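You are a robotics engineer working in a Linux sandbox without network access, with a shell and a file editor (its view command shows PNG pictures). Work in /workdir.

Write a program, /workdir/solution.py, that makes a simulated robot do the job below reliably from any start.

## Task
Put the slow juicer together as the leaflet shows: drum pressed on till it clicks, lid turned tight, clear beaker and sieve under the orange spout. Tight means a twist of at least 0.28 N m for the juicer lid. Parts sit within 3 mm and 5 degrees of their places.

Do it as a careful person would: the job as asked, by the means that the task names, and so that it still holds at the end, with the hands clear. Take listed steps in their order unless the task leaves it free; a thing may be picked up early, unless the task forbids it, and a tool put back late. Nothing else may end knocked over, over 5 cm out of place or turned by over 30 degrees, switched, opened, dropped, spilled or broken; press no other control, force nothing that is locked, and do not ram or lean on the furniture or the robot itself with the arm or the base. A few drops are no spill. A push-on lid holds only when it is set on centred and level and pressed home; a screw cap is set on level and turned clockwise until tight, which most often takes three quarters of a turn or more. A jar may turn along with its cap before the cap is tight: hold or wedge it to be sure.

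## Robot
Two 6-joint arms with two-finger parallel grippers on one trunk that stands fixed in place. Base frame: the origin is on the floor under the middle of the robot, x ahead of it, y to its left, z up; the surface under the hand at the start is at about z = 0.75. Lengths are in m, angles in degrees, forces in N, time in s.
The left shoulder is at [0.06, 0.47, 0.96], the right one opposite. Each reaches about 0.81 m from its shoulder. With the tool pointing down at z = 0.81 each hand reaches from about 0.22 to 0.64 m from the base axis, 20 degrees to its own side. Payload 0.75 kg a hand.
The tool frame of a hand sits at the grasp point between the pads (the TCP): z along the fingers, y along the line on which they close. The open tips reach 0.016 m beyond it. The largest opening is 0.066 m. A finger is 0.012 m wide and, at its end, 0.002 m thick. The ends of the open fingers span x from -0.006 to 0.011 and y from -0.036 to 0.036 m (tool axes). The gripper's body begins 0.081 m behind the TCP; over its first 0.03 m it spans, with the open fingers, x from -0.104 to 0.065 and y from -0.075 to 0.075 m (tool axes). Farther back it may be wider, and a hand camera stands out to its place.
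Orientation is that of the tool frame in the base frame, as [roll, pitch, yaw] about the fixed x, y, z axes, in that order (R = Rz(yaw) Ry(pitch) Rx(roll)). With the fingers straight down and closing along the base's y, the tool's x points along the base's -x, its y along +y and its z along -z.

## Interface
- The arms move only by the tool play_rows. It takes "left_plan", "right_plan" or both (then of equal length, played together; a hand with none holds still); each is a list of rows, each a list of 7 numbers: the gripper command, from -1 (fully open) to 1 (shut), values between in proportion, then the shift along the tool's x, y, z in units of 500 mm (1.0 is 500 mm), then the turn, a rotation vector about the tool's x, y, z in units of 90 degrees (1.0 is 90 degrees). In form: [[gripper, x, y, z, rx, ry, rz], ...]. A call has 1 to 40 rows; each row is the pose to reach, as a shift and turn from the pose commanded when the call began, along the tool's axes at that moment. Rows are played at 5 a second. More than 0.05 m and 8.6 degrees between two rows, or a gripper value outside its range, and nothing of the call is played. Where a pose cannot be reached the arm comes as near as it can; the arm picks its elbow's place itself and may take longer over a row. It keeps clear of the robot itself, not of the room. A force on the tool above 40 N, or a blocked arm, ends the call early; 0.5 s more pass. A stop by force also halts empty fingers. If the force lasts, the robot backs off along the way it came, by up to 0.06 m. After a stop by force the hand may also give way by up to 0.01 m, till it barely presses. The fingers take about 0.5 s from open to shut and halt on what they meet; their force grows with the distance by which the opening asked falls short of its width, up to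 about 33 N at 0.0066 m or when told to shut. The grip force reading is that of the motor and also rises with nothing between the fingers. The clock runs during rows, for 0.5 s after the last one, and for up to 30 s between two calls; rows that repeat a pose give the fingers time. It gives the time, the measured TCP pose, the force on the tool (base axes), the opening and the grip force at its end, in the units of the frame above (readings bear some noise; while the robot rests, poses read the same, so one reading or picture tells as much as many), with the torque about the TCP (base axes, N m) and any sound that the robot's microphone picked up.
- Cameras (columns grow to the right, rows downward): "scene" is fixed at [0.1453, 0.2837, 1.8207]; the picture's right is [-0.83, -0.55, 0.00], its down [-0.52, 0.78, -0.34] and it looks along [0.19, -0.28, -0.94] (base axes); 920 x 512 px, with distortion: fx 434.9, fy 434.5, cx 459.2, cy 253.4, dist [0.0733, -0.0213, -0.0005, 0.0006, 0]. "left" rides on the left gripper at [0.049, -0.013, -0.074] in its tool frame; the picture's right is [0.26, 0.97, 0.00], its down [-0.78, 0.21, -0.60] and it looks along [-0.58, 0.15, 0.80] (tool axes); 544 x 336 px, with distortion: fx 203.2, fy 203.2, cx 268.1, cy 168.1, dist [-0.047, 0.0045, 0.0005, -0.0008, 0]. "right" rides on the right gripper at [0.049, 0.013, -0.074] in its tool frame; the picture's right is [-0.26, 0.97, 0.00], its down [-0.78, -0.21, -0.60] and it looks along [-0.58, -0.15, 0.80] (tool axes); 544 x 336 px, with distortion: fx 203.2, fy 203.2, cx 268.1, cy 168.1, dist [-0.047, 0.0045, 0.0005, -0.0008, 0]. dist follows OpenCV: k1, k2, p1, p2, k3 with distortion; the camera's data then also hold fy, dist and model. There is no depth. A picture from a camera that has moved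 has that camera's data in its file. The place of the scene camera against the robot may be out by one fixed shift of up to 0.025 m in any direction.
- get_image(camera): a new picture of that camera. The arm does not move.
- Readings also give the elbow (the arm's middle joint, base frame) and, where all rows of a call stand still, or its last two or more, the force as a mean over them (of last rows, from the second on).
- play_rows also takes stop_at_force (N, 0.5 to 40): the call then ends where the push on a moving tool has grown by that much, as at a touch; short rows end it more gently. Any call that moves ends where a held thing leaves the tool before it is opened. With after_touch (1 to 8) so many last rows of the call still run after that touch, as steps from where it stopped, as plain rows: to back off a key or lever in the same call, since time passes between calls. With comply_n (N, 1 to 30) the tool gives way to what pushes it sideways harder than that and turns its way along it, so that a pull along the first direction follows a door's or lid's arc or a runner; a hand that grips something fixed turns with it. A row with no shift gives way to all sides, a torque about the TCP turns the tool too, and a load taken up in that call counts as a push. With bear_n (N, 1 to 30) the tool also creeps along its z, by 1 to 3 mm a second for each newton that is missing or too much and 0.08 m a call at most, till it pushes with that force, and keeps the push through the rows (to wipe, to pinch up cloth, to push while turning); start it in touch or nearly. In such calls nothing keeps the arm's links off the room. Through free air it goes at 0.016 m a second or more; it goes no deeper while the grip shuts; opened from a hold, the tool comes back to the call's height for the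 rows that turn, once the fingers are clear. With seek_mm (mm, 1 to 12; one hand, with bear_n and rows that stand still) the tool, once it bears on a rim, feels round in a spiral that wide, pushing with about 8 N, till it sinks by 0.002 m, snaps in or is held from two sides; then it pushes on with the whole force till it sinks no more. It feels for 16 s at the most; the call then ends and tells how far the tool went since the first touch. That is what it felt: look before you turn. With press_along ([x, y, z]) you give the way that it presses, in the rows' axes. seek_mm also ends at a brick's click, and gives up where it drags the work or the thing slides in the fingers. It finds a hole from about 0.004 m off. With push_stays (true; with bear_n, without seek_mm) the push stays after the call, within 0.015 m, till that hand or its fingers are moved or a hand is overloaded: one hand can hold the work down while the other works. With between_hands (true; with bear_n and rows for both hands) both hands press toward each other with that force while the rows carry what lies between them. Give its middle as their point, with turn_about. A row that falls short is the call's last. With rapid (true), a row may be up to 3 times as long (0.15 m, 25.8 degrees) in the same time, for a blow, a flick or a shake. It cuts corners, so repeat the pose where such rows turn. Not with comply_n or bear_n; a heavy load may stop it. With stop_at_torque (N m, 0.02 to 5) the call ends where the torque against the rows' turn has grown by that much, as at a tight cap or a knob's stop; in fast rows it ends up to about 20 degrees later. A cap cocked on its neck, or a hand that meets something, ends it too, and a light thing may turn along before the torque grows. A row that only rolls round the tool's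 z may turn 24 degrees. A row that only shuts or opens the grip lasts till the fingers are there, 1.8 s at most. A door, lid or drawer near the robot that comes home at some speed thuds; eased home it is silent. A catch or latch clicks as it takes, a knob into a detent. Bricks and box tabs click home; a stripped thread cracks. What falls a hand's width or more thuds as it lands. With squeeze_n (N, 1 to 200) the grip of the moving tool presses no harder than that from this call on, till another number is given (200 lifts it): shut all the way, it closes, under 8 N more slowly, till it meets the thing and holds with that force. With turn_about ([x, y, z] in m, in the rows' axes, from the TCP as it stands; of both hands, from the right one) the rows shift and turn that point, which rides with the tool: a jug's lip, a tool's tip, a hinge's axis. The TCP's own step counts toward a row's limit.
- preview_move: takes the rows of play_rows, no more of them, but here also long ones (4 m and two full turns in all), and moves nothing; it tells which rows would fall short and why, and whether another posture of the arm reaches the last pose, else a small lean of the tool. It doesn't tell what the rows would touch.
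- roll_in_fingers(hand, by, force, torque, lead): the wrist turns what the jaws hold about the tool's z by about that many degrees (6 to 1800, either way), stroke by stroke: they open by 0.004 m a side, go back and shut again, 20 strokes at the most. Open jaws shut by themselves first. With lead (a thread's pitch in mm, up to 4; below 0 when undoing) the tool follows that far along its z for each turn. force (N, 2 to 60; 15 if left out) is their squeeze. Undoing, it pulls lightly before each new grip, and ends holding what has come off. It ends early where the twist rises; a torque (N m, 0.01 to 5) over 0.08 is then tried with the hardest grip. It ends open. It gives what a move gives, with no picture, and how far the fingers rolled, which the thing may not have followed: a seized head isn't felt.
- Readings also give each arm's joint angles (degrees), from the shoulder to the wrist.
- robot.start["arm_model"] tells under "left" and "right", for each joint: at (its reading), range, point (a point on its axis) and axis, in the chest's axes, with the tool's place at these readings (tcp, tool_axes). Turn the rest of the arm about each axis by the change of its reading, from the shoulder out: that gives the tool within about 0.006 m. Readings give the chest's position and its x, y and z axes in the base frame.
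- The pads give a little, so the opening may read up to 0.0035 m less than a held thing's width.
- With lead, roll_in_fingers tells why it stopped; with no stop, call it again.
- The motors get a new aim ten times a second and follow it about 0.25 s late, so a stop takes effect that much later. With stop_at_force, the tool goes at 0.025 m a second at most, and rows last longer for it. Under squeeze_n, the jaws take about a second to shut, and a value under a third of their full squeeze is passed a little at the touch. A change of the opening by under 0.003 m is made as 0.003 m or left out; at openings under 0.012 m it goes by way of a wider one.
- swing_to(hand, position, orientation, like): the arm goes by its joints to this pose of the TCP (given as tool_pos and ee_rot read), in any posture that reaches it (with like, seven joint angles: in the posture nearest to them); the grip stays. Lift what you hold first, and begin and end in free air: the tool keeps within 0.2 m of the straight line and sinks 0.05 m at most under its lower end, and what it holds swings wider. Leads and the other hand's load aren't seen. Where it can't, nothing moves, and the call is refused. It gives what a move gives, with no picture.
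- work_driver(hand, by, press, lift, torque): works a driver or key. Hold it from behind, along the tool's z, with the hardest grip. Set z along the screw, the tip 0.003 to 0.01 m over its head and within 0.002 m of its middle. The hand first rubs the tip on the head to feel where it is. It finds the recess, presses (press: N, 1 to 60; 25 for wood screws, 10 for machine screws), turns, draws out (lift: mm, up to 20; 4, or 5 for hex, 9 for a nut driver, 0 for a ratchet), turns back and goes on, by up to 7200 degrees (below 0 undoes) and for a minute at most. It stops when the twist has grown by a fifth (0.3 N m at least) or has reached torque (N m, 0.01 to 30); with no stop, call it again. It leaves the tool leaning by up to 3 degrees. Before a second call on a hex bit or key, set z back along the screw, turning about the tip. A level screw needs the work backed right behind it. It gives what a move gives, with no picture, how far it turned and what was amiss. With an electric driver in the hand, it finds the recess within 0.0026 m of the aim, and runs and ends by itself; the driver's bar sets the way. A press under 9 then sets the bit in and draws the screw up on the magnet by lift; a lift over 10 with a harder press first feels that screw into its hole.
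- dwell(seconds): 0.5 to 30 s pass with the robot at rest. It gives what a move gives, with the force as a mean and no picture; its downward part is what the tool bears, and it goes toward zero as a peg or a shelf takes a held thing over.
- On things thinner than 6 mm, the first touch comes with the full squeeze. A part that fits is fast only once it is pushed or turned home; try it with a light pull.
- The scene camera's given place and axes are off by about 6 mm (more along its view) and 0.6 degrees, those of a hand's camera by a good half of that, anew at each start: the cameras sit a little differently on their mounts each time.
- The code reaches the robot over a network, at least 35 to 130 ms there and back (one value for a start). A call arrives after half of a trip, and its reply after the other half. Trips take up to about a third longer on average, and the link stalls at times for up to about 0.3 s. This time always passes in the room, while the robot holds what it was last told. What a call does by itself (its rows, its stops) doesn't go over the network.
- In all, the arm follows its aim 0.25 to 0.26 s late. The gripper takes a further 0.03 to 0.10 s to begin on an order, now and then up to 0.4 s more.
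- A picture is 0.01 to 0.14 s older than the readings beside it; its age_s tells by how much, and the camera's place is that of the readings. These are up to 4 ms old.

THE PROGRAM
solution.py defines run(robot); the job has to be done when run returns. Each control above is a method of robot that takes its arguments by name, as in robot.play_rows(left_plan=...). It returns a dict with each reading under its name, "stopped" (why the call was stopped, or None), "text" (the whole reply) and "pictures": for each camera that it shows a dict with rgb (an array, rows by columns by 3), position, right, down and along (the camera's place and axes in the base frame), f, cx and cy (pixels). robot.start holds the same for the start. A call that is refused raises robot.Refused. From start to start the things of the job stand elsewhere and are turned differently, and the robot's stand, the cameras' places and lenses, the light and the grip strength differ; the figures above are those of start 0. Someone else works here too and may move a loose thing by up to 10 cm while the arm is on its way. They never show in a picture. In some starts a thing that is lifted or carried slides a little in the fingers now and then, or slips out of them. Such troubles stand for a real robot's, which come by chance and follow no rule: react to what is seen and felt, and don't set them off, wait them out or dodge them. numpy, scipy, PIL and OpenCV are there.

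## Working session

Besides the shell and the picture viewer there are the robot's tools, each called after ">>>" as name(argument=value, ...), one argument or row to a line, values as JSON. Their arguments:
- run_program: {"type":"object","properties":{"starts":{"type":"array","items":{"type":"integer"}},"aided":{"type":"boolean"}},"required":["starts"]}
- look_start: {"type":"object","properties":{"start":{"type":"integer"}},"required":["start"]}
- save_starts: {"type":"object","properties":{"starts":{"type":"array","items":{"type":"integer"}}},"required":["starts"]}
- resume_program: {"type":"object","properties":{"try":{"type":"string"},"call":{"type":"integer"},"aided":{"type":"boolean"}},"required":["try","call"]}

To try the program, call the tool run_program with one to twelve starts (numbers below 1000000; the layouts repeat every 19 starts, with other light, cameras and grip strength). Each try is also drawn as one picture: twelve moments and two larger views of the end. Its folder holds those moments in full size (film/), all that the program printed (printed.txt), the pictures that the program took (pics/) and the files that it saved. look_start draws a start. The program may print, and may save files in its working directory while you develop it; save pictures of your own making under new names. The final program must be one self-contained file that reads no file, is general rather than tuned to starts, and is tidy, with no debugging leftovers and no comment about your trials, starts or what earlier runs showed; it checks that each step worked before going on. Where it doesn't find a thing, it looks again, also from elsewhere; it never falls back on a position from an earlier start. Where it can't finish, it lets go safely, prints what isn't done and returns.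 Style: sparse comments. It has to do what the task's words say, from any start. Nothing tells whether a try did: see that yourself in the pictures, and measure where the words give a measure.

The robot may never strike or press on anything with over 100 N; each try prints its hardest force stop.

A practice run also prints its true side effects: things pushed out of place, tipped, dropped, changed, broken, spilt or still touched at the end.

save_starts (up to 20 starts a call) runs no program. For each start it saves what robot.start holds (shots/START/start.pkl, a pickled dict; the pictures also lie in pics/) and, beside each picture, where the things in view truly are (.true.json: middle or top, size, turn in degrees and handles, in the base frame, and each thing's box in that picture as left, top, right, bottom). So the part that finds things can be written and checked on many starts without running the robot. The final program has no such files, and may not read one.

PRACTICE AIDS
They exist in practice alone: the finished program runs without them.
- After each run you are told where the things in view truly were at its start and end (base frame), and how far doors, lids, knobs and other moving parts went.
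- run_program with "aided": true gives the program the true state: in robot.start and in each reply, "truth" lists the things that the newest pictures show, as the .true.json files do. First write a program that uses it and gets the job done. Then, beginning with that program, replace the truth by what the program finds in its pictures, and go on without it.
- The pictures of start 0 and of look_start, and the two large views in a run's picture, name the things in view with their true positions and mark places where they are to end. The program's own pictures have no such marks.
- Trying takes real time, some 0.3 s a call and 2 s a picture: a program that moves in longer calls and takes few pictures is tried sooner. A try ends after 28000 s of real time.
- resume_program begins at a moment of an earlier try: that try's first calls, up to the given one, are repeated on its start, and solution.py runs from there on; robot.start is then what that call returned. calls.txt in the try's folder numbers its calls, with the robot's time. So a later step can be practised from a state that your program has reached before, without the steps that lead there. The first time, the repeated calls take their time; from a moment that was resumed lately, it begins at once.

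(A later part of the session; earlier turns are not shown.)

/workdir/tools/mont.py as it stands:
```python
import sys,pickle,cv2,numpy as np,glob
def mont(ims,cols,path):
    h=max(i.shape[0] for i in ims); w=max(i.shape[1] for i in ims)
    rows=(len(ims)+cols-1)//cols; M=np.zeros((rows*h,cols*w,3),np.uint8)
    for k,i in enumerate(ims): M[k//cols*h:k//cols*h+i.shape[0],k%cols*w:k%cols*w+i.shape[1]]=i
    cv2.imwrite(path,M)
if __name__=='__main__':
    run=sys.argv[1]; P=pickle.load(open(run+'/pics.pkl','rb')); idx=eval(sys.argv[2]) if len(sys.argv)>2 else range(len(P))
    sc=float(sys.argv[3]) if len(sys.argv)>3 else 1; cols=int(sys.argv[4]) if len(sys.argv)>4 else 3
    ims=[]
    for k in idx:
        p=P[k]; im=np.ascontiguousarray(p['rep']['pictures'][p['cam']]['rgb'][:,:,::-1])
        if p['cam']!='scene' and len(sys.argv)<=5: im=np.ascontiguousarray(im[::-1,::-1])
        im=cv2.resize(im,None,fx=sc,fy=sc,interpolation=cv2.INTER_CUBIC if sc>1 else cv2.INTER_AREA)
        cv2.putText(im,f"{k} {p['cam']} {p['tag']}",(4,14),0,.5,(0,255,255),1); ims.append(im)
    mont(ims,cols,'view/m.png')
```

```bash
cd /workdir && cat src/60_room.py src/80_job.py
```

```text
# ---------------------------------------------------------------- keeping clear

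def hand_cloud(opening):
    """Points on the fingers and on the gripper's body, in the tool's axes."""
    tip, knee = box((-2, 9), (0, 2), (16,)), np.array([(-13, 4, -24), (-13, 19, -24), (17.5, 4, -24), (17.5, 19, -24)])
    root = box((-32, 28), (8, 28), (-55,))
    blade = np.vstack([np.linspace(tip, knee, 6), np.linspace(knee, root, 4)]).reshape(-1, 3) + [0, opening / MM / 2, 0]
    body = np.vstack([box(np.linspace(-104, 65, 8), np.linspace(-75, 75, 7), (-81,)),
                      box((-104, 65), np.linspace(-75, 75, 5), (-111, -150))])
    return np.vstack([blade, blade * [1, -1, 1], body]) * MM


def gaps(points, posts):
    """The least distance of the points from each upright post (x, y, radius, top)."""
    aside = norm(points[:, None, :2] - posts[:, :2], axis=2) - posts[:, 2]
    above = points[:, 2:] - posts[:, 3]
    return np.where((aside > 0) & (above > 0), np.hypot(aside, above), np.maximum(aside, above)).min(0)


def crowding(points, posts, margin):
    return (np.maximum(1 - gaps(points, posts) / margin, 0) ** 2).sum()


def strain(q):
    """How awkward a posture is: stretched, folded, or with the wrist near a limit or straight."""
    if q is None:
        return np.inf
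    over = np.array([(36 - q[2]) / 14, (q[2] - 138) / 12, (22 - abs(q[4])) / 12, (abs(q[3]) - 85) / 30,
                     (q[4] - 100) / 12, (-15 - q[4]) / 40, (abs(q[5]) - 120) / 25, (-50 - q[1]) / 20])
    return (np.maximum(over, 0) ** 2).sum()


class Thing(Frame):
    """A frame with a shape, and with upright posts (x, y, radius, top) that enclose it."""

    def __init__(self, belief, name, shape, posts):
        super().__init__(belief, None, np.zeros(6), None, shape)
        self.name, self.bulk = name, np.array(posts, float) * MM
        self.height = self.bulk[:, 3].max()

    @property
    def place(self):
        return self.world()[:3, 3]

    def posts(self):
        tops = apply(self.world(), self.bulk[:, [0, 1, 3]])
        return np.c_[tops[:, :2], self.bulk[:, 2], tops[:, 2]]

    def cloud(self):
        a = np.arange(12) * 30 * DEG
        return np.array([(x + r * c, y + r * s, z) for x, y, r, top in self.bulk for z in (0, top)
                         for c, s in zip(np.cos(a), np.sin(a))])


class Part(Thing):
    """A part, its seat on its host, and how it is held: at height hold, across its middle or by a wall
    that lies reach from its middle. The fit with the host begins entry above the seat."""

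    def __init__(self, belief, name, shape, posts, host, seat, entry, hold, width, reach=0, tilts=(20, 45), keyed=False):
        super().__init__(belief, name, shape, posts)
        self.host, self.seat, self.tilts, self.keyed = host, np.array(seat) * MM, tilts, keyed
        self.entry, self.hold, self.width, self.reach = np.array([entry, hold, width, reach]) * MM
        self.opening = min(self.width + 20 * MM, OPEN)
        self.fitted = False

    def goal(self, above=0.0):
        return self.host.world() @ pose(self.seat + above * UP)

    def grasp(self, T, heading, tilt, side):
        R = pointing(heading, tilt)
        return pose(T[:3, 3] + self.hold * UP + side * self.reach * R[:, 1] - R @ PINCH, R)


# ---------------------------------------------------------------- the job

def drawn_back(T, distance):
    return shifted(T, -distance * T[:3, 2])


def facing(T):
    return bearing(T[:3, 1]) - 90


class Job:
    def __init__(self, robot):
        self.robot, self.belief = robot, Belief()
        b = self.belief
        self.arms = [Arm(robot, b, name) for name in ('left', 'right')]
        self.trays = [Thing(b, side + ' tray', TRAY, [(0, 0, 1, 10)]) for side in ('left', 'right')]
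        self.base = base = Thing(b, 'base', BASE, [(0, 0, 54, 110), (0, 0, 7, 127), (0, 90, 60, 17), (0, -90, 60, 17)])
        clear = Part(b, 'clear beaker', CLEAR, [(0, 0, 30, 64)], base, (0, 94.5, 12), 5, 44, 59)
        black = Part(b, 'black beaker', BLACK, [(0, 0, 30, 64)], base, (0, -94.5, 12), 5, 44, 59)
        sieve = Part(b, 'sieve', SIEVE, [(0, 0, 30, 31)], clear, (0, 0, 43), 21, 27.5, 59)
        drum = Part(b, 'drum', DRUM, [(0, 0, 43, 50), (0, -55, 16, 20), (0, -72, 16, 20), (0, 55, 9, 17), (0, 77, 9, 17)],
                    base, (0, 0, 100), 26, 36, 2.5, 41.8, keyed=True)
        seal = Part(b, 'seal', SEAL, [(0, 0, 17, 10)], drum, (0, 0, 2.5), 24, 7.5, 34, tilts=(5, 35))
        cage = Part(b, 'cage', CAGE, [(0, 0, 38, 55)], drum, (0, 0, 2.5), 48, 50, 3, 36)
        strainer = Part(b, 'strainer', STRAINER, [(0, 0, 33, 65)], drum, (0, 0, 2.5), 55, 60, 4, 31)
        auger = Part(b, 'auger', AUGER, [(0, 0, 22, 45), (0, 0, 8, 68)], drum, (0, 0, 5), 63, 62, 13.6, tilts=(20, 50))
        lid = Part(b, 'lid', LID, [(0, 0, 47, 38), (0, 0, 23, 85)], drum, (0, 0, 42), 32, 66, 46, tilts=(35, 55))
        cone = Part(b, 'feed cone', CONE, [(0, 0, 31, 34)], lid, (0, 0, 72), 13, 29.5, 62, tilts=(25, 55))
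        pusher = Part(b, 'pusher', PUSHER, [(0, 0, 21, 45), (0, 0, 14, 71)], cone, (0, 0, -20), 54, 60, 27.7, tilts=(30, 60))
        self.parts = [clear, black, sieve, drum, seal, cage, strainer, auger, lid, cone, pusher]
        self.things = [*self.trays, base, *self.parts]

    # ---- moving

    def other(self, arm):
        return self.arms[arm is self.arms[0]]

    def posts(self, *without):
        """What stands about, with the table and the clutter behind the trays."""
        posts = [t.posts() for t in self.things if t.T is not None and t not in without]
        for tray in self.trays:
            if tray.T is not None:
                x, y, _ = tray.place
                posts += [[(x + .18, y + dy, .06, TABLE + .11), (x + .24, y + dy, .06, TABLE + .27)] for dy in (-.16, -.08, 0, .08, .16)]
        return np.vstack([*posts, [(0, 0, 9, TABLE - 5 * MM)]])

    def cloud(self, arm):
        points = hand_cloud(arm.width)
        return np.vstack([points, apply(arm.load.T, arm.load.cloud())]) if arm.load else points

    def travel(self, arm, goal, rise=0.0):
        """Goes up by rise, then over whatever stands in the way to the goal."""
        start, cloud, posts = arm.within_reach(shifted(arm.pose, rise * UP)), self.cloud(arm), self.posts(arm.load)
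        end, routes = arm.angles(goal), []
        if end is None:
            raise Trouble(f'the {arm.name} arm cannot reach')
        low = min(start[2, 3], goal[2, 3])
        for height in low + np.arange(0, .26, .025):
            tops = [arm.within_reach(shifted(T, max(height - T[2, 3], 0) * UP)) for T in (start, goal)]
            corners = [arm.joints.q, arm.angles(start, arm.joints.q), arm.angles(tops[0], arm.joints.q), arm.angles(tops[1], end), end]
            if any(q is None for q in corners):
                continue
            room = min(gaps(apply(arm.pose_at(q), cloud), posts).min() for q in np.linspace(*corners[2:4], 14))
            routes.append((room, corners))
            if room > .025:
                break
        if not routes:
            raise Trouble(f'the {arm.name} arm finds no way')
        corners, path = max(routes, key=lambda route: route[0])[1], []
        for a, b, pace in zip(corners, corners[1:], (.012, .02, .028, .018)):
            d = gap(chain(a)[0], chain(b)[0])
            if norm(b - a) > .05:
                path += list(np.linspace(a, b, int(max(norm(d[:3]), norm(d[3:]) * .3) / pace) + 2)[1:])
        if path and not arm.follow(path):
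            raise Trouble(f'the {arm.name} arm was held up')
        if not arm.synced:
            arm.jump(end)

    def vantage(self, arm, point, distance, slope, swing=0):
        """A pose from which the hand's camera sees the point just under the fingertips."""
        options, cloud, posts = [], hand_cloud(OPEN), self.posts()
        for more in range(0, 40, 5):
            for farther in np.arange(0, .13, .03):
                for aside in range(-60, 61, 15):
                    R = pointing(arm.heading(point) + swing + aside, slope + more - 23)
                    ray = R @ [-np.sin(14 * DEG), arm.side * .06, np.cos(14 * DEG)]
                    T = pose(point - ray * (distance + farther) - R @ arm.camera.T[:3, 3], R)
                    options.append(((more / 15) ** 2 + (farther / .05) ** 2 + (aside / 30) ** 2, T))
        best = np.inf, None
        for cost, T in sorted(options, key=lambda option: option[0]):
            if cost < best[0]:
                cost += strain(arm.angles(T)) + 20 * crowding(apply(T, cloud), posts, .035)
                best = min(best, (cost, T), key=lambda option: option[0])
        if best[1] is None:
            raise Trouble(f'the {arm.name} arm finds no place to look from')
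        return best[1]

    def park(self, arm):
        q = arm.angles(pose([.27, arm.side * .5, 1.1], pointing(0, 0)))
        if norm(q - arm.joints.q) > 5:
            self.travel(arm, arm.pose_at(q), .02) if self.base.T is not None else arm.jump(q)

    # ---- seeing

    def see(self, arm, *things, least=.3):
        view = arm.look()
        return view, self.belief.fit(view, arm.camera, things, least)

    def survey(self, arm, tray):
        for k, (offset, slope, swing) in enumerate(((0, 20, 0), (.06, 35, 15), (-.06, 40, -35))):
            self.travel(arm, self.vantage(arm, tray.place + [0, arm.side * offset, .02], .3 if k == 0 else .24, slope, arm.side * swing))
            view = arm.look()
            self.belief.fit(view, arm.camera, arm.fingers, .2)
            self.belief.fit(view, arm.camera, [tray], .2)
            yield view

    # ---- holding

    def stance(self, arm, part, T, tilt, side, lift, headings, posts):
        """The cost of holding the part at T with each heading."""
        costs, cloud = [], hand_cloud(part.opening)
        for heading in headings:
            hand = part.grasp(T, heading, tilt, side)
            cost = max(strain(arm.angles(hand)), strain(arm.angles(shifted(hand, lift * UP))))
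            if cost < np.inf:
                cost += 4 * crowding(apply(hand, cloud), posts, .016) + ((heading - arm.heading(T[:3, 3])) / 70) ** 2
            costs.append(cost)
        return np.array(costs)

    def choose(self, arm, part):
        """The cost, tilt, wall and the two headings with which the arm best takes the part to its seat."""
        headings, options = np.arange(-130, 61, 10) * arm.side, []
        here, there, posts = part.world(), part.goal(), self.posts(part)
        for tilt in range(part.tilts[0], part.tilts[1] + 1, 5):
            for side in (1, -1) if part.reach else (0,):
                twist = bearing(there[:3, 0]) - bearing(here[:3, 0]) if part.keyed else 0
                take = self.stance(arm, part, here, tilt, side, .03, headings - twist, posts)
                give = self.stance(arm, part, there, tilt, side, part.entry + .015, headings, posts)
                i, j = (np.argmin(take + give),) * 2 if part.keyed else (np.argmin(take), np.argmin(give))
                options.append((take[i] + give[j] + (tilt - part.tilts[0]) / 15, tilt, side, headings[i] - twist, headings[j]))
        return min(options)

    def carrying(self, arm, part, T, heading):
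        """The hand's pose that gives the held part the pose T; a round part may be turned to suit the heading."""
        hand = T @ inv(part.T)
        return hand if part.keyed else T @ pose(R=turn('z', heading - facing(hand))) @ inv(part.T)

    def take(self, arm, part, heading, tilt, side):
        grasp = lambda: part.grasp(part.world(), heading, tilt, side)
        arm.opening = OPEN
        self.travel(arm, drawn_back(grasp(), .075))
        self.see(arm, part)
        arm.opening = part.opening
        clearance = (part.height - part.hold + 14 * MM) / np.cos(tilt * DEG)
        arm.glide(drawn_back(grasp(), clearance))
        self.see(arm, part)
        arm.settle(drawn_back(grasp(), clearance - 3 * MM), 1 * MM, 2)
        arm.glide(grasp(), pace=.005)
        arm.settle(grasp(), 1 * MM, 2)
        arm.grip(0, 6)
        arm.load = part
        self.belief.attach(part, arm.hand)
        self.belief.loosen(part, spread(1.2, .8, 2, 2))
        arm.glide(shifted(arm.pose, .025 * UP), pace=.005)
        self.see(arm, part)

    def release(self, arm):
        part = arm.load
        arm.grip(part.opening)
        arm.load = None
        self.belief.attach(part, None)
        self.belief.loosen(part, spread(1, 1.5, 2, 1))
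        arm.glide(arm.within_reach(drawn_back(arm.pose, part.height - part.hold + .03)), pace=.006)
```

```bash
cd /workdir && cat tools/dbg.py tools/x3.py tools/build.py tools/pm.py
```

```text
# ================================================================ development hooks
import pickle, time, traceback, base64, zlib
np.set_printoptions(precision=3, suppress=True, linewidth=200)
NAMES = {'slow juicer base': 'base', 'green wiper cage': 'cage', 'clear juice beaker': 'clear beaker', 'froth sieve': 'sieve', 'orange seal': 'seal', 'cone strainer': 'strainer', 'black pulp beaker': 'black beaker', 'brown auger': 'auger', 'cream feed cone': 'feed cone', 'black pusher': 'pusher', 'juicing drum': 'drum', 'juicer lid': 'lid', 'left juicer tray': 'left tray', 'right juicer tray': 'right tray'}
KEYS = ('time_s', 'left_', 'right_', 'left j', 'right j', 'chest')
TAP = None
class Tap:
    """records every call"""
    def __init__(s, robot):
        global TAP; TAP = s
        s.robot, s.start, s.Refused, s.calls, s.truth, s.first, s.log, s.fresh = robot, robot.start, robot.Refused, [], {}, 0, [], set()
        s.note(robot.start)
    @property
    def n(s): return s.first + len(s.calls)
    def note(s, r):
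        if r.get('truth'): s.fresh = set()
        for t in r.get('truth') or []:
            if t['name'] in NAMES: s.truth[NAMES[t['name']]] = t; s.fresh.add(NAMES[t['name']])
    def __getattr__(s, name):
        def call(**kw):
            r = getattr(s.robot, name)(**kw); s.note(r)
            s.calls.append((name, kw, {k: v for k, v in r.items() if k != 'pictures' and k != 'text'}, {c: {k: v for k, v in p.items() if k != 'rgb'} for c, p in (r.get('pictures') or {}).items()}))
            if name != 'get_image':
                odd = [l for l in r['text'].split('\n') if l and not l.startswith(KEYS) and not l.startswith(('truth', 'stops so far'))]
                if odd or r['stopped']: print('   call', s.n, 'says', r['stopped'], '|', ' '.join(odd)[:400])
            return r
        return call
    def tp(s, name):
        t = s.truth[name]
        return pose([*t['centre'][:2], t['foot_top_z'][0]], turn('z', t['yaw'] + 90))
    def tell(s, name):
        t = s.truth.get(name)
        return t and (t['centre'], t['foot_top_z'], t['yaw'], t['tilt'])
    def dump(s):
        start = {k: v for k, v in s.start.items() if k != 'pictures'}
        pickle.dump((start, s.first, s.calls, s.log), open('tape.pkl', 'wb'))
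def mm(v): return (np.asarray(v) * 1000).round(1).tolist()
def frozen(job):
    keep = job.robot
    job.robot = None
    for a in job.arms: a.robot = None
    class P(pickle.Pickler):
        def persistent_id(s, o):
            if isinstance(o, Shape): return next((k for k, v in globals().items() if v is o), None) or ('F1' if o is FINGERS[1] else 'F-1')
            if isinstance(o, type) and globals().get(o.__name__) is o and o.__module__ == Job.__module__: return 'class ' + o.__name__
    import io
    f = io.BytesIO(); P(f).dump(job)
    job.robot = keep
    for a in job.arms: a.robot = keep
    return zlib.compress(f.getvalue())
def thawed(data, robot):
    import io
    class U(pickle.Unpickler):
        def persistent_load(s, k): return FINGERS[int(k[1:])] if k in ('F1', 'F-1') else globals()[k.replace('class ', '')]
    job = U(io.BytesIO(zlib.decompress(data))).load(); job.robot = robot
    for a in job.arms: a.robot = robot
    return job
def checkpoint(job, tag):
    open(f'state_{TAP.n}_{tag.replace(" ", "_")}.bin', 'wb').write(frozen(job)); print(f'== [{TAP.n}] {tag}  cpu {time.process_time():.0f}')
_fit = Belief.fit
def fit(self, view, camera, things, least=0.0):
    before = [inv(camera.world()) @ t.world() for t in things]
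    out = _fit(self, view, camera, things, least)
    names = [getattr(t, 'name', 'finger') for t in things]
    TAP.log.append(('fit', getattr(view, 'n', None), names, out, camera.world(), [(getattr(f, 'name', None) or ('F1' if f.shape is FINGERS[1] else 'F-1'), f.world()) for f in self.frames if f.shape and f.T is not None]))
    if VERBOSE and names[0] != 'finger': print('   fit', getattr(view, 'n', None), getattr(view, 'who', ''), '; '.join(f'{n} {c}/{s:.2f} d{norm((inv(camera.world()) @ t.world())[:3, 3] - B[:3, 3]) * 1000:.1f}' for n, (c, s), t, B in zip(names, out, things, before)))
    return out
Belief.fit = fit
_look = Arm.look
def look(self):
    v = _look(self); v.n, v.who = TAP.n, self.name[0]; TAP.log.append(('look', v.n, self.name, self.joints.q, self.width)); return v
Arm.look = look
_follow = Arm.follow
def follow(self, path, free=True, **o):
    q0 = self.joints.q; x = self.lag.x.copy(); r = _follow(self, path, free, **o)
    miss = chain(self.joints.q)[0][:3, 3] - chain(path[-1])[0][:3, 3]
    TAP.log.append(('move', TAP.n, self.name, q0, np.array(path), self.joints.q, x, free, self.force, self.load and self.load.name))
    if VERBOSE > 1: print('     move', TAP.n, self.name[0], len(path), 'by', mm(chain(path[-1])[0][:3, 3] - chain(q0)[0][:3, 3]), 'miss', mm(miss), (self.joints.q - path[-1]).round(2), 'F', self.force.tolist(), 'w', mm(self.width))
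    return r
Arm.follow = follow
VERBOSE = 2
STATE = None
def rel(job,part):
    t=TAP; b=t.tp('base'); return part.name,'true',mm(apply(inv(b),t.tp(part.name)[:3,3])),t.truth[part.name]['tilt'],t.truth[part.name]['yaw'],'belief',mm(apply(inv(job.base.world()),part.place)),round(lean(part.world()),1)
def begin(job):
    tap=TAP; b=job.belief
    for a in job.arms: job.park(a)
    tap.get_image(camera='scene')
    for t in job.things:
        if t.name in tap.truth: b.put(t,tap.tp(t.name),spread(8,.5,.1,2))
    for t in job.trays+[job.base]: t.T[2,3]=TABLE
    for a,tray in zip(job.arms,job.trays):
        for v in job.survey(a,tray):
            for p in job.parts:
                if p.T is None and p.name in tap.truth: b.put(p,tap.tp(p.name),spread(8,.5,.1,2))
                if p.T is not None and norm(p.place-tray.place)<.2: b.fit(v,a.camera,[p],.3)
    print([(t.name,mm(t.place-tap.tp(t.name)[:3,3])) for t in job.things])
def drag(job):
    base=job.base; arm=job.arms[int(base.place[1]<0)]; b=job.belief; job.park(job.other(arm))
    for swing,slope in ((0,45),(-arm.side*30,55)):
        job.travel(arm,job.vantage(arm,base.place+[0,0,.06],.22,slope,swing)); job.see(arm,base)
    y=np.mean([t.place[1] for t in job.trays]); front=np.mean([t.place[0] for t in job.trays])-.105
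    goal=np.array([max(front+.07,.06+np.sqrt(.575**2-(.47+abs(y))**2) if abs(y)<.1 else 0,.3),y,TABLE])
    print('drag from',base.place,'to',goal)
    if base.place[0]-goal[0]>.01:
        heading=-arm.side*75
        def grasp(tilt): R=pointing(heading,tilt); return pose(base.place+[0,0,.107]-arm.side*.0457*R[:,1]-R@PINCH,R)
        tilt=next(t for t in range(30,75,3) if strain(arm.angles(shifted(grasp(t),UP*.02)))<.3); print('tilt',tilt)
        arm.opening=.024; job.travel(arm,drawn_back(grasp(tilt),.045)); job.see(arm,base)
        arm.glide(grasp(tilt),pace=.006); arm.settle(grasp(tilt),1.5*MM,2); arm.grip(0,5); print('w',arm.width)
        b.attach(base,arm.hand); start=arm.pose; end=pose(goal)@inv(base.world())@start; bias=np.zeros(3); d=gap(start,end)
        n=int(norm(d[:3])/.025)+1; last=start
        for share in [0,0,0,*np.arange(1,n+1)/n,1]:
            want=shifted(start@step(d*share),.003*UP)
            path=[arm.angles(shifted(last@step(gap(last,want)*k/4),bias),arm.joints.q) for k in range(1,5)]; last=want
            arm.play([q+arm.lag.lead(q,0) for q in path+path[-1:]])
            miss=want[:3,3]-arm.pose[:3,3]; bias=np.clip(bias+miss*[.6,.6,1.2],-.03,.03)
            b.loosen(base,spread(1,1,1,1)); job.see(arm,base); print(TAP.tell('base'),base.place,round(lean(base.world()),1),'miss',mm(miss),'bias',mm(bias),arm.force,arm.width)
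        arm.glide(shifted(arm.pose,-.003*UP),free=False); arm.grip(.024)
        b.attach(base,None); T=base.world(); b.put(base,pose([*T[:2,3],TABLE],turn('z',bearing(T[:3,0]))),spread(4,.3,.1,3))
        arm.glide(drawn_back(arm.pose,.05)); arm.opening=OPEN; job.see(arm,base); print(TAP.tell('base'),base.place,bearing(base.world()[:3,0]))
    for a in (job.arms if arm.side>0 else job.arms[::-1]):
        job.park(job.other(a))
        for swing,slope in ((a.side*30,60),(-a.side*20,40)):
            job.travel(a,job.vantage(a,base.place+[0,0,.06],.24,slope,swing)); job.see(a,base)
    print(TAP.tell('base'),base.place)
def hosts(job,part):
    out=[]; h=part.host
    while h is not job.base: out.append(h); h=h.host
    return out+[job.base]
def down(arm): return (arm.pose[:3,:3].T@-UP).tolist()
def fit_in(job,part,deeper=.004):
    arm=min(job.arms,key=lambda a:norm(a.shoulder-part.place)); eye=job.other(arm); b=job.belief
    cost,tilt,side,h0,h1=job.choose(arm,part); print(part.name,arm.name,'cost %.2f'%cost,tilt,side,h0,h1)
    job.park(eye)
    job.take(arm,part,h0,tilt,side); print('held w',arm.width,TAP.tell(part.name),part.place,lean(part.world()))
    watch=job.parts.index(part)>2
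    if watch: eye.opening=OPEN; job.travel(eye,job.vantage(eye,part.goal(part.entry/2)[:3,3],.25,75,eye.side*20),.02)
    at=lambda h:job.carrying(arm,part,part.goal(h),h1); H=hosts(job,part)
    job.travel(arm,arm.within_reach(shifted(drawn_back(at(part.entry+.012),.02),[0,0,0])))
    job.see(arm,part,*H); arm.glide(at(part.entry+.008),pace=.006)
    job.see(arm,part,*H); print(*rel(job,part))
    job.now=(arm,part,h1,watch); checkpoint(job,'over '+part.name); lower(job)
def lower(job,deeper=.004):
    arm,part,h1,watch=job.now; eye=job.other(arm); b=job.belief
    at=lambda h:job.carrying(arm,part,part.goal(h),h1); H=hosts(job,part)
    arm.settle(at(part.entry+.003),1*MM,2)
    h=part.entry
    if part.name=='seal': deeper=-.018
    while h>-deeper:
        h=max(h-(.005 if h<.015 or part.entry-h<.005 else .012),-deeper); arm.glide(at(h),pace=.003,free=False)
        off=gap(part.goal(),part.world()); print('  want',mm(h),'at',mm(off[:3]),arm.force)
        if off[2]>h+.004: break
    b.loosen(part,spread(1,2,2,1)); job.see(arm,part,*H); print(*rel(job,part))
    if watch: eye.look()
    if part.name=='drum':
        q=arm.joints.q
        for f in (10,20,30):
            arm.push(-f*UP,q); print('press',f,arm.force,arm.torque,mm(gap(part.goal(),part.world())[:3]),(arm.joints.q-q).round(2))
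            eye.look(); print(*rel(job,part))
            if 'click' in arm.reply['text']: break
        arm.push(0*UP,q); job.release(arm); arm.opening=OPEN; job.see(arm,part,*H); print(*rel(job,part))
        R=pointing(arm.heading(part.place),15); g=pose(part.place+[0,0,.054]-R@[.004,0,0],R)
        arm.glide(shifted(g,.04*UP)); arm.glide(shifted(g,.02*UP)); arm.settle(shifted(g,.018*UP)); arm.glide(shifted(g,-.004*UP),pace=.003,free=False); q=arm.joints.q; print(mm(arm.pose[:3,3]-g[:3,3]))
        for f in (10,20,28,35):
            arm.push(-f*UP,q); print('wedge',f,arm.force,arm.torque,mm(arm.pose[:3,3]-g[:3,3]),(arm.joints.q-q).round(2),arm.width)
            eye.look(); print(*rel(job,part))
            if 'click' in arm.reply['text']: break
        print(arm.reply['text'][:300]); arm.push(0*UP,q); arm.glide(shifted(g,.04*UP)); job.see(arm,part,*H); print(*rel(job,part)); part.fitted=True; job.now=None; return
    job.release(arm)
    if part.name=='seal': b.put(part,part.goal(),spread(1.5,5,4,1))
    job.see(arm,part,*H)
    if watch: eye.look()
    print('RESULT',*rel(job,part)); part.fitted=True; job.now=None
def run(robot):
    tap=Tap(robot)
    try:
        if STATE: tap.first=STATE[0]; job=thawed(base64.b64decode(STATE[1]),tap)
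        else:
            job=Job(tap); begin(job); checkpoint(job,'surveyed'); drag(job)
        if getattr(job,'now',None): lower(job)
        for part in job.parts[:4]:
            if not part.fitted:
                checkpoint(job,'before '+part.name); fit_in(job,part)
        checkpoint(job,'end')
    except Exception: print(traceback.format_exc())
    tap.dump()
"""build.py [dbg xN] [RUN:CALL]"""
import glob,sys,base64
src=''.join(open(f).read() for f in sorted(glob.glob('/workdir/src/*.py')))
for extra in sys.argv[1:]:
    if ':' in extra:
        run,call=extra.split(':'); f=glob.glob(f'/workdir/runs/{run}*/state_{call}_*.bin')[0]; print(f)
        src+=f'\nSTATE = ({call}, {base64.b64encode(open(f,"rb").read())!r})\n'
    else: src+='\n'+open('/workdir/tools/'+extra+'.py').read()
compile(src,'solution.py','exec'); open('/workdir/solution.py','w').write(src); print(len(src.split('\n')),'lines')
"""pm.py RUN "calls" scale cols [crop x0,y0,x1,y1]: montage of a run's pictures"""
import cv2,glob,sys,numpy as np
sys.path.insert(0,'/workdir/tools')
from mont import mont
def rundir(r): return glob.glob(f'/workdir/runs/{r}*')[0]
def picfiles(run):
    calls=[int(l.split()[0]) for l in open(run+'/calls.txt') if 'get_image' in l]
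    fs=sorted([f for f in glob.glob(run+'/pics/*.png') if not f.split('/')[-1].startswith('000')],key=lambda f:int(f.split('/')[-1].split('_')[0]))
    return dict(zip(calls[::-1],fs[::-1]))
if __name__=='__main__':
  run=rundir(sys.argv[1]); ims=[]; F=picfiles(run)
  sc=float(sys.argv[3]) if len(sys.argv)>3 else 1; cols=int(sys.argv[4]) if len(sys.argv)>4 else 3
  for k in eval(sys.argv[2]):
    if k in F:
        f=F[k]; im=cv2.imread(f)
        if 'scene' not in f: im=im[::-1,::-1].copy()
        if len(sys.argv)>5: x0,y0,x1,y1=eval(sys.argv[5]); im=im[y0:y1,x0:x1]
        im=(255*(im/255.)**.8).astype(np.uint8)
        im=cv2.resize(im,None,fx=sc,fy=sc,interpolation=cv2.INTER_CUBIC if sc>1 else cv2.INTER_AREA); cv2.putText(im,f'{k} '+f.split('_')[-1][:-4],(4,14),0,.5,(0,255,255),1); ims.append(im)
  mont(ims,cols,'/workdir/view/m.png')
```

```bash
cd /workdir && cat tools/models.txt tools/tape.py tools/core.py; ls start0/pics shots/5 shots/5/pics; cat runs/012_start5/printed.txt | tail -60 | cut -c1-260
```

```text
TRAY = Shape(outline(<a=105.2>, <b=150.2>, <r=13.6>, <=10.3>, TEAL, -1) + outline(<c=104.7>, <d=149.8>, <r>, <=3.9>, TEAL, 1))
BASE = Shape(outline(<a=59.4>, <b=134.4>, <r=22.2>, <=11.4>, face=-1) + outline(<a>, <b>, <r>, <=2.8>, face=1)
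             + [ring(<=53.8>, <=12.3>, face=1)]
             + [ring(r, z, span=span, face=face) for span in ((-65, 65), (115, 245))
                for r, z, face in ((<o=47.7>, <t=109.5>, -1), (<i=43.7>, <t>, 1), (<o>, <u=100.3>, 1), (<i>, <u>, -1))]
             + [ring(r, <=16.3>, at=(0, y)) for r in (<=31.5>, <=31.5>) for y in (<y=95.3>, -<y>)],
             [(<=54.2>, 14, <=49.7>, 97), (<s=5.8>, 104, <s>, 124)], [[(53.5, 12), (49, 99), (0, 99)]],
             [box((-56, 56), (-128, 128), (2, 10))])
CLEAR = Shape([ring(29.5, 64), ring(<=27.4>, 64), ring(<=29.2>, 0, face=1)]
              + [ring(<=29.6>, z, ORANGE) for z in (<=52.9>, <=36.8>, <=20.8>)], [(<r=29.6>, 3, <r>, 61)])
BLACK = Shape([ring(<=29.2>, <h=64>), ring(<=27>, <h>), ring(<=29.1>, <=1.4>)], [(<r=29.2>, 3, <r>, 61)],
              [[(0, 3), (27.3, 3), (27.3, 63), (29, 63), (29, 0)]])
SIEVE = Shape([ring(<=29.3>, <=31.1>), ring(<=24.9>, <=31.1>), ring(<=23.4>, <=14.4>, face=-1), ring(<=16.9>, <=3.2>, face=-1),
               ring(<=29.2>, <=21.2>, face=1)], [], [[(0, 1), (19, 1), (23, 14), (25, 30), (29, 30), (25, 16), (20, 0)]])
SEAL = Shape([ring(<a=17>, <h=9.9>), ring(<b=10.1>, <h>), ring(<a>, <g=0.8>), ring(<b>, <g>)], [(<a>, 1, <a>, 9)],
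             [[(10.3, 0), (10.3, 9.3), (16.8, 9.3), (16.8, 0)]])
DRUM = Shape([ring(<=42.5>, <=50.2>), ring(<r=43.1>, <=36.9>, DARK), ring(<r>, <=22.8>, DARK), ring(<=43.2>, <=1.5>, face=1),
              ring(<=41.1>, <=0.4>, face=-1), ring(<=7.7>, <=14>)]
             + [line((x, -46, z), (x, -<e=81.7>, z)) for x in (-<w=12.9>, <w>) for z in (<l=0.6>, <h=19.5>)]
             + [line((x, -<e>, <l>), (x, -<e>, <h>)) for x in (-<w>, <w>)]
             + [line((-<v=6.6>, y, <k=16.7>), (<v>, y, <k>)) for y in (<f=83.8>, <g=76.7>)]
             + [line((x, y, <m=1>), (x, y, <k>)) for x in (-<v>, <v>) for y in (<f>, <g>)],
             [(<q=42.9>, 3, <q>, 47)], [], [box((-12, 12), (-79, -43), (1.5, 18.5)), box((-8, 8), (80, 84), (2, 13))])
CAGE = Shape([ring(r, z) for r in (<=37.4>, <=34.6>) for z in (<=55>, <=43.7>)]
             + [ring(r, z) for r in (<=37.6>, <=34.1>) for z in (<=6.7>, <=0.1>)], [],
             [[(35, low), (35, high), (37, high), (37, low)] for low, high in ((43.5, 54.5), (.5, 5.5))])
STRAINER = Shape([ring(<=32.9>, <=64.8>), ring(<=28.9>, <=64.9>), ring(<=27.6>, <=51.8>, face=-1), ring(<=31.5>, <=52.5>, face=1),
                  ring(<=24.1>, <=11>), ring(<=22.3>, <=0.4>, face=1)], [(<=24.1>, 10, <=30>, 48)],
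                 [[(20, 0), (29.3, 51), (29.3, 64), (32.5, 64), (31.5, 51), (29.5, 50), (22, 0)]])
AUGER = Shape([ring(<=6.9>, <=67.5>), ring(<=18.7>, <=43.4>), ring(<=21.9>, <=34>), ring(<=16.1>, <=0.2>, face=1)],
              [(<r=6.8>, 57, <r>, 66), (<=8.8>, 52, <=18.3>, 44)], [[(0, 67), (6.5, 67), (6.5, 54), (19, 42), (15, 0)]])
LID = Shape([ring(<=21.7>, <=84.8>), ring(<=22.8>, <=38>, face=1), ring(<=40.1>, <=37.9>), ring(<=46.4>, <=31>, face=-1),
             ring(<=47.6>, <=1.5>, face=1), ring(<=46.7>, <=8.2>, face=1)], [(<r=23>, 44, <r>, 81), (<s=47>, 10, <s>, 28)])
CONE = Shape([ring(<=31>, <=34>), ring(<=28.8>, <=33.9>), ring(<=16.8>, <=15.1>), ring(<=16.9>, <=0.5>), ring(<=30.9>, <=24.4>, face=1),
              ring(<=19.4>, <=1.3>, face=1)], [(<r=30.9>, 25, <r>, 33)],
             [[(17, 0), (17, 13.5), (29.2, 25), (29.2, 33), (30.7, 33), (30.7, 24), (19, 12), (19, 0)]])
PUSHER = Shape([ring(<=13.3>, <=70.4>, face=-1), ring(<=20.5>, <=39.8>), ring(<=15.9>, <=1.2>)], [(<r=13.8>, 48, <r>, 67), (<s=15.3>, 2, <s>, 32)],
               [[(0, 68.5), (13.5, 68.5), (13.5, 45), (20, 39), (15.5, 35), (15.5, 0)]])
from core import *
from pm import rundir,picfiles
def loadtape(run):
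    return pickle.load(open(rundir(run)+'/tape.pkl','rb'))
SHO={'left':np.array([.06,.47,.96]),'right':np.array([.06,-.47,.96])}
def qof(r,n):
    side=1 if n=='left' else -1; signs=np.array([-side,1,1,-side,1,-side])
    rough=np.delete(r[n+'_joint angles'],2)*signs+CRANK
    T=pose(r[n+'_tool_pos'],Rotation.from_euler('xyz',r[n+'_ee_rot'],degrees=True).as_matrix())
    q=solve(shifted(T,-SHO[n]),rough); return rough if q is None else q
def tau(q,F,M):
    T,J=chain(q); return J.T@np.r_[F,np.array(M)+np.cross(T[:3,3],F)]
def joints(run):
    """call, arm, q, command (None if unknown), tau, kw"""
    start,first,calls,log=loadtape(run); C={'left':None,'right':None}; out=[]
    for k,(name,kw,r,pics) in enumerate(calls):
        for n in C:
            if name=='swing_to' and kw['hand']==n:
                C[n]=pose(np.array(kw['position'])-SHO[n],Rotation.from_euler('xyz',kw['orientation'],degrees=True).as_matrix())
            elif name=='play_rows' and n+'_plan' in kw:
                if C[n] is not None: C[n]=C[n]@step(np.array(kw[n+'_plan'][-1][1:])*([.5]*3+[np.pi/2]*3))
                if r['stopped'] or 'bear_n' in kw: C[n]=None
            else: continue
            q=qof(r,n); out.append((first+k+1,n,q,None if C[n] is None else solve(C[n],q),tau(q,np.array(r[n+'_contact_force']),r[n+'_torque']),kw))
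    return out
"""dev helpers on top of src/*.py"""
import glob, pickle, sys, json
sys.path.insert(0,'/workdir/tools')
for _f in sorted(glob.glob('/workdir/src/*.py')): exec(compile(open(_f).read(),_f,'exec'))
import base as B0
from mont import mont
from scipy.optimize import least_squares
np.set_printoptions(precision=3, suppress=True, linewidth=200)
SHAPES={'slow juicer base':BASE,'green wiper cage':CAGE,'clear juice beaker':CLEAR,'froth sieve':SIEVE,'orange seal':SEAL,'cone strainer':STRAINER,'black pulp beaker':BLACK,'brown auger':AUGER,'cream feed cone':CONE,'black pusher':PUSHER,'juicing drum':DRUM,'juicer lid':LID,'left juicer tray':TRAY,'right juicer tray':TRAY}
SHORT=dict(zip(SHAPES,'base cage clear sieve seal strainer black auger cone pusher drum lid ltray rtray'.split()))
SH={SHORT[k]:v for k,v in SHAPES.items()}
def nmount(side):
    sg=-1 if side=='left' else 1
    return pose([.0486,sg*.0129,-.075],Rotation.from_euler('ZXZ',[-90+sg*14.84,36.645,180],degrees=True).as_matrix())
def true_pose(t):
    R=turn('z',t['yaw']+90); p=np.array([*t['centre'][:2],t['foot_top_z'][0]])
    if t['name']=='juicing drum': p=p-R@[0,0,0]
    return pose(p,R)
def true_poses(things): return {SHORT[t['name']]:true_pose(t) for t in things if t['name'] in SHORT}
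def load(run):
    out=[]
    for p in pickle.load(open(f'/workdir/runs/{run}/pics.pkl','rb')):
        v=View(p['rep']['pictures'][p['cam']]); v.side=p['cam']; v.tag=p['tag']; v.truth=p['rep'].get('truth'); v.width=p.get('width',.0659)
        if v.side!='scene':
            T=v.told@inv(nmount(v.side)); v.q=B0.ik(v.side,T[:3,3],T[:3,:3])
        out.append(v)
    return out
def fingers(hand,w): return [(FINGERS[s],hand@pose([0,s*w/2,0])) for s in (1,-1)]
COLS=[(0,0,255),(0,255,255),(255,0,255),(255,255,0),(0,255,0),(255,128,0)]
def draw(view,items,scene,sc=3,box=None,gamma=.7,size=None,dots=True,mask=None,r=6):
    im=(255*(view.rgb[:,:,::-1]/255.)**gamma).astype(np.uint8); H,W=im.shape[:2]
    if mask is not None: im[mask]=im[mask]*.6+np.array([0,0,100])
    pts=[view.trace(sh,T,scene,2) for sh,T in items]
    if box is None: box=(0,0,W,H)
    elif isinstance(box,str):
        uv=pts[0][2]; c=(uv.min(0)+uv.max(0))/2 if len(uv) else np.array([W/2,H/2]); b=int(min(H,np.ptp(uv,axis=0).max()+30)) if len(uv) else H
        x0=int(np.clip(c[0]-b/2,0,W-b)); y0=int(np.clip(c[1]-b/2,0,H-b)); box=(x0,y0,x0+b,y0+b); sc=size/b
    im=cv2.resize(im[box[1]:box[3],box[0]:box[2]],None,fx=sc,fy=sc,interpolation=cv2.INTER_CUBIC)
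    if dots:
      for i,X,uv,n,K,G in pts:
        for p,g in zip(uv,G):
            cv2.circle(im,tuple(np.round(((p-box[:2]+.5)*sc-.5)*8).astype(int)),r,COLS[g%6],-1,cv2.LINE_AA,3)
    return im if getattr(view,'side','')=='scene' else np.ascontiguousarray(im[::-1,::-1])
def pick(at,w,pred,sig):
    s=w*np.exp(-.5*((at-pred[:,None])/sig)**2); k=s.argmax(1); j=np.arange(len(k)); return at[j,k],s[j,k]
def rays(view,stepx=1):
    H,W=view.rgb.shape[:2]; g=np.stack(np.meshgrid(np.arange(0,W,stepx),np.arange(0,H,stepx)),-1).reshape(-1,1,2).astype(np.float32)
    K=np.array([[view.focus[0],0,view.centre[0]],[0,view.focus[1],view.centre[1]],[0,0,1]])
    u=cv2.undistortPoints(g,K,np.array(view.distortion,float))[:,0]; return np.c_[u,np.ones(len(u))]
shots/5:
pics
start.pkl

shots/5/pics:
000_left.json
000_left.png
000_left.true.json
000_right.json
000_right.png
000_right.true.json
000_scene.json
000_scene.png
000_scene.true.json

start0/pics:
000_left.json
000_left.png
000_right.json
000_right.png
000_scene.json
000_scene.png
     move 148 l 2 by [0.2, -0.5, -5.2] miss [-0.8, 0.5, -1.1] [ 0.07 -0.25  0.64 -0.33 -0.44  0.13] F [-0.7, 0.1, -1.9] w 2.2
     move 149 l 1 by [0.8, -0.5, 1.0] miss [0.4, 0.0, 1.4] [ 0.06 -0.2   0.13 -0.07 -0.18  0.06] F [-4.8, 5.7, -2.8] w 2.2
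     move 150 l 4 by [-0.3, 0.0, -9.4] miss [1.7, -2.1, 3.4] [-0.01  0.21 -0.92  0.12  0.23 -0.11] F [3.4, -4.4, 1.3] w 2.2
  want 21.0 at [1.5, -2.7, 24.3] [ 3.4 -4.4  1.3]
     move 151 l 6 by [-1.6, 2.2, -15.4] miss [1.1, -1.5, 4.4] [ 0.08 -0.04 -0.69 -0.25  0.29  0.14] F [-1.0, 0.7, -0.7] w 2.2
  want 9.0 at [0.8, -2.0, 13.1] [-1.   0.7 -0.7]
   fit 152 l drum 325/0.71 d2.1; base 374/0.78 d0.2
drum true [-0.2, -1.0, 111.0] 2 -82.0 belief [0.3, -0.6, 114.6] 2.3
press 10 [ 1.5 -2.5  1.8] [-0.04  0.01 -0.09] [-0.1, 1.1, 9.3] [0.01 0.42 0.18 0.04 0.02 0.1 ]
drum true [-1.0, 0.2, 105.0] 3 -82.0 belief [-0.1, 1.1, 109.3] 3.0
press 20 [ 1.1 -0.7  7.8] [-0.08 -0.32 -0.19] [-1.3, 1.9, 4.1] [-0.11  1.1  -0.13  0.14  0.42  0.06]
drum true [-1.0, 0.2, 100.0] 3 -83.0 belief [-1.3, 1.9, 104.1] 3.7
press 30 [ 4.5 -6.5 18.5] [-0.21 -0.28 -0.2 ] [-1.9, 3.4, 0.7] [-0.15  1.46 -0.21  0.19  0.76  0.14]
drum true [-0.8, 1.1, 99.0] 2 -83.0 belief [-1.9, 3.4, 100.7] 4.4
     move 162 l 8 by [-12.3, 8.4, 41.4] miss [2.0, -2.5, 3.2] [ 0.1   0.32 -1.1  -0.2   0.23 -0.03] F [-2.1, 1.8, -1.4] w 22.1
   fit 163 l drum 399/0.46 d4.0; base 350/0.84 d0.4
drum true [0.2, 1.0, 101.0] 0 -81.0 belief [2.3, -1.1, 112.7] 1.6
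     move 164 l 8 by [31.7, 27.0, 10.0] miss [-0.4, 1.5, -0.3] [ 0.05 -0.24  0.46  0.03 -0.04 -0.19] F [-3.8, 5.4, -4.1] w 66.0
     move 165 l 2 by [0.7, -1.4, -20.0] miss [0.6, -1.4, 2.1] [-0.01 -0.04 -0.25 -0.1  -0.16 -0.06] F [4.5, -4.8, 1.5] w 66.0
     move 166 l 2 by [-0.6, 1.4, -4.1] miss [0.9, -0.7, -0.4] [-0.04  0.36 -0.6   0.2   0.28 -0.1 ] F [1.3, -1.3, -1.2] w 66.0
     move 167 l 1 by [-0.9, 0.7, 0.4] miss [0.8, -1.3, 3.5] [-0.03  0.03 -0.68  0.01  0.29 -0.13] F [0.9, -0.4, 0.1] w 66.0
     move 168 l 1 by [-0.8, 1.3, -3.5] miss [-0.2, 0.1, 3.4] [-0.   -0.07 -0.54 -0.01  0.66 -0.04] F [-6.8, 8.4, -2.8] w 66.0
     move 169 l 1 by [0.2, -0.1, -3.5] miss [0.5, -0.0, -1.1] [-0.03  0.15 -0.06  0.19 -0.04 -0.06] F [7.7, -8.2, 1.5] w 66.0
     move 170 l 7 by [-0.3, -0.0, -20.9] miss [-1.1, 1.1, -2.0] [ 0.    0.12  0.09 -0.04  0.32 -0.03] F [-2.2, 2.0, -2.7] w 66.0
[-1.0, 1.2, -6.1]
wedge 10 [-2.1  2.2  3.6] [ 0.05 -0.17  0.07] [-3.2, 3.2, -10.1] [-0.07  0.07  0.53  0.1   0.2  -0.02] 0.0655
drum true [0.2, 1.0, 101.0] 0 -81.0 belief [2.3, -1.1, 112.7] 1.6
wedge 20 [-4.   4.3 14.5] [ 0.01 -0.01 -0.03] [-3.3, 2.9, -10.7] [-0.11  0.48 -0.19  0.1   0.91 -0.02] 0.065
drum true [-0.8, 1.1, 101.0] 0 -81.0 belief [2.3, -1.1, 112.7] 1.6
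wedge 28 [ 5.9 -9.1 23.7] [ 0.29 -0.02  0.04] [-3.5, 3.5, -12.0] [-0.11  0.27  0.48  0.19  0.35 -0.01] 0.0646
drum true [-0.8, 1.1, 100.0] 1 -81.0 belief [2.3, -1.1, 112.7] 1.6
   call 177 says None | heard: snap
wedge 35 [-1.9  1.9 25.1] [ 0.23 -0.13  0.02] [-3.5, 2.8, -12.6] [-0.16  0.36  0.45  0.22  0.19 -0.15] 0.0643
drum true [-0.8, 1.1, 100.0] 0 -81.0 belief [2.3, -1.1, 112.7] 1.6
time_s: 294.1
left_tool_pos: [0.417, 0.0107, 0.9079]
left_ee_rot: [-175.6, 12.0, 129.9]
left_contact_force: [-1.9, 1.9, 25.1]
left_mean force: [-2.06, 1.14, 24.92]
left_torque: [0.23, -0.13, 0.02]
left_width: 0.0643
left_grip_force: 0.1
left_joint angles: [50.7, 41.4, 0.0, 56.8, 4.6, 69.9, -1.1]
lef
     move 180 l 5 by [3.5, -2.3, 52.3] miss [-0.5, -0.3, 3.4] [-0.06 -0.37  0.08  0.02 -0.06 -0.14] F [-3.4, 3.1, -1.5] w 66.0
   fit 181 l drum 364/0.39 d1.4; base 213/0.66 d0.6
drum true [-0.8, 1.1, 100.0] 0 -81.0 belief [1.5, -1.0, 112.8] 1.5
== [181] end  cpu 1
```

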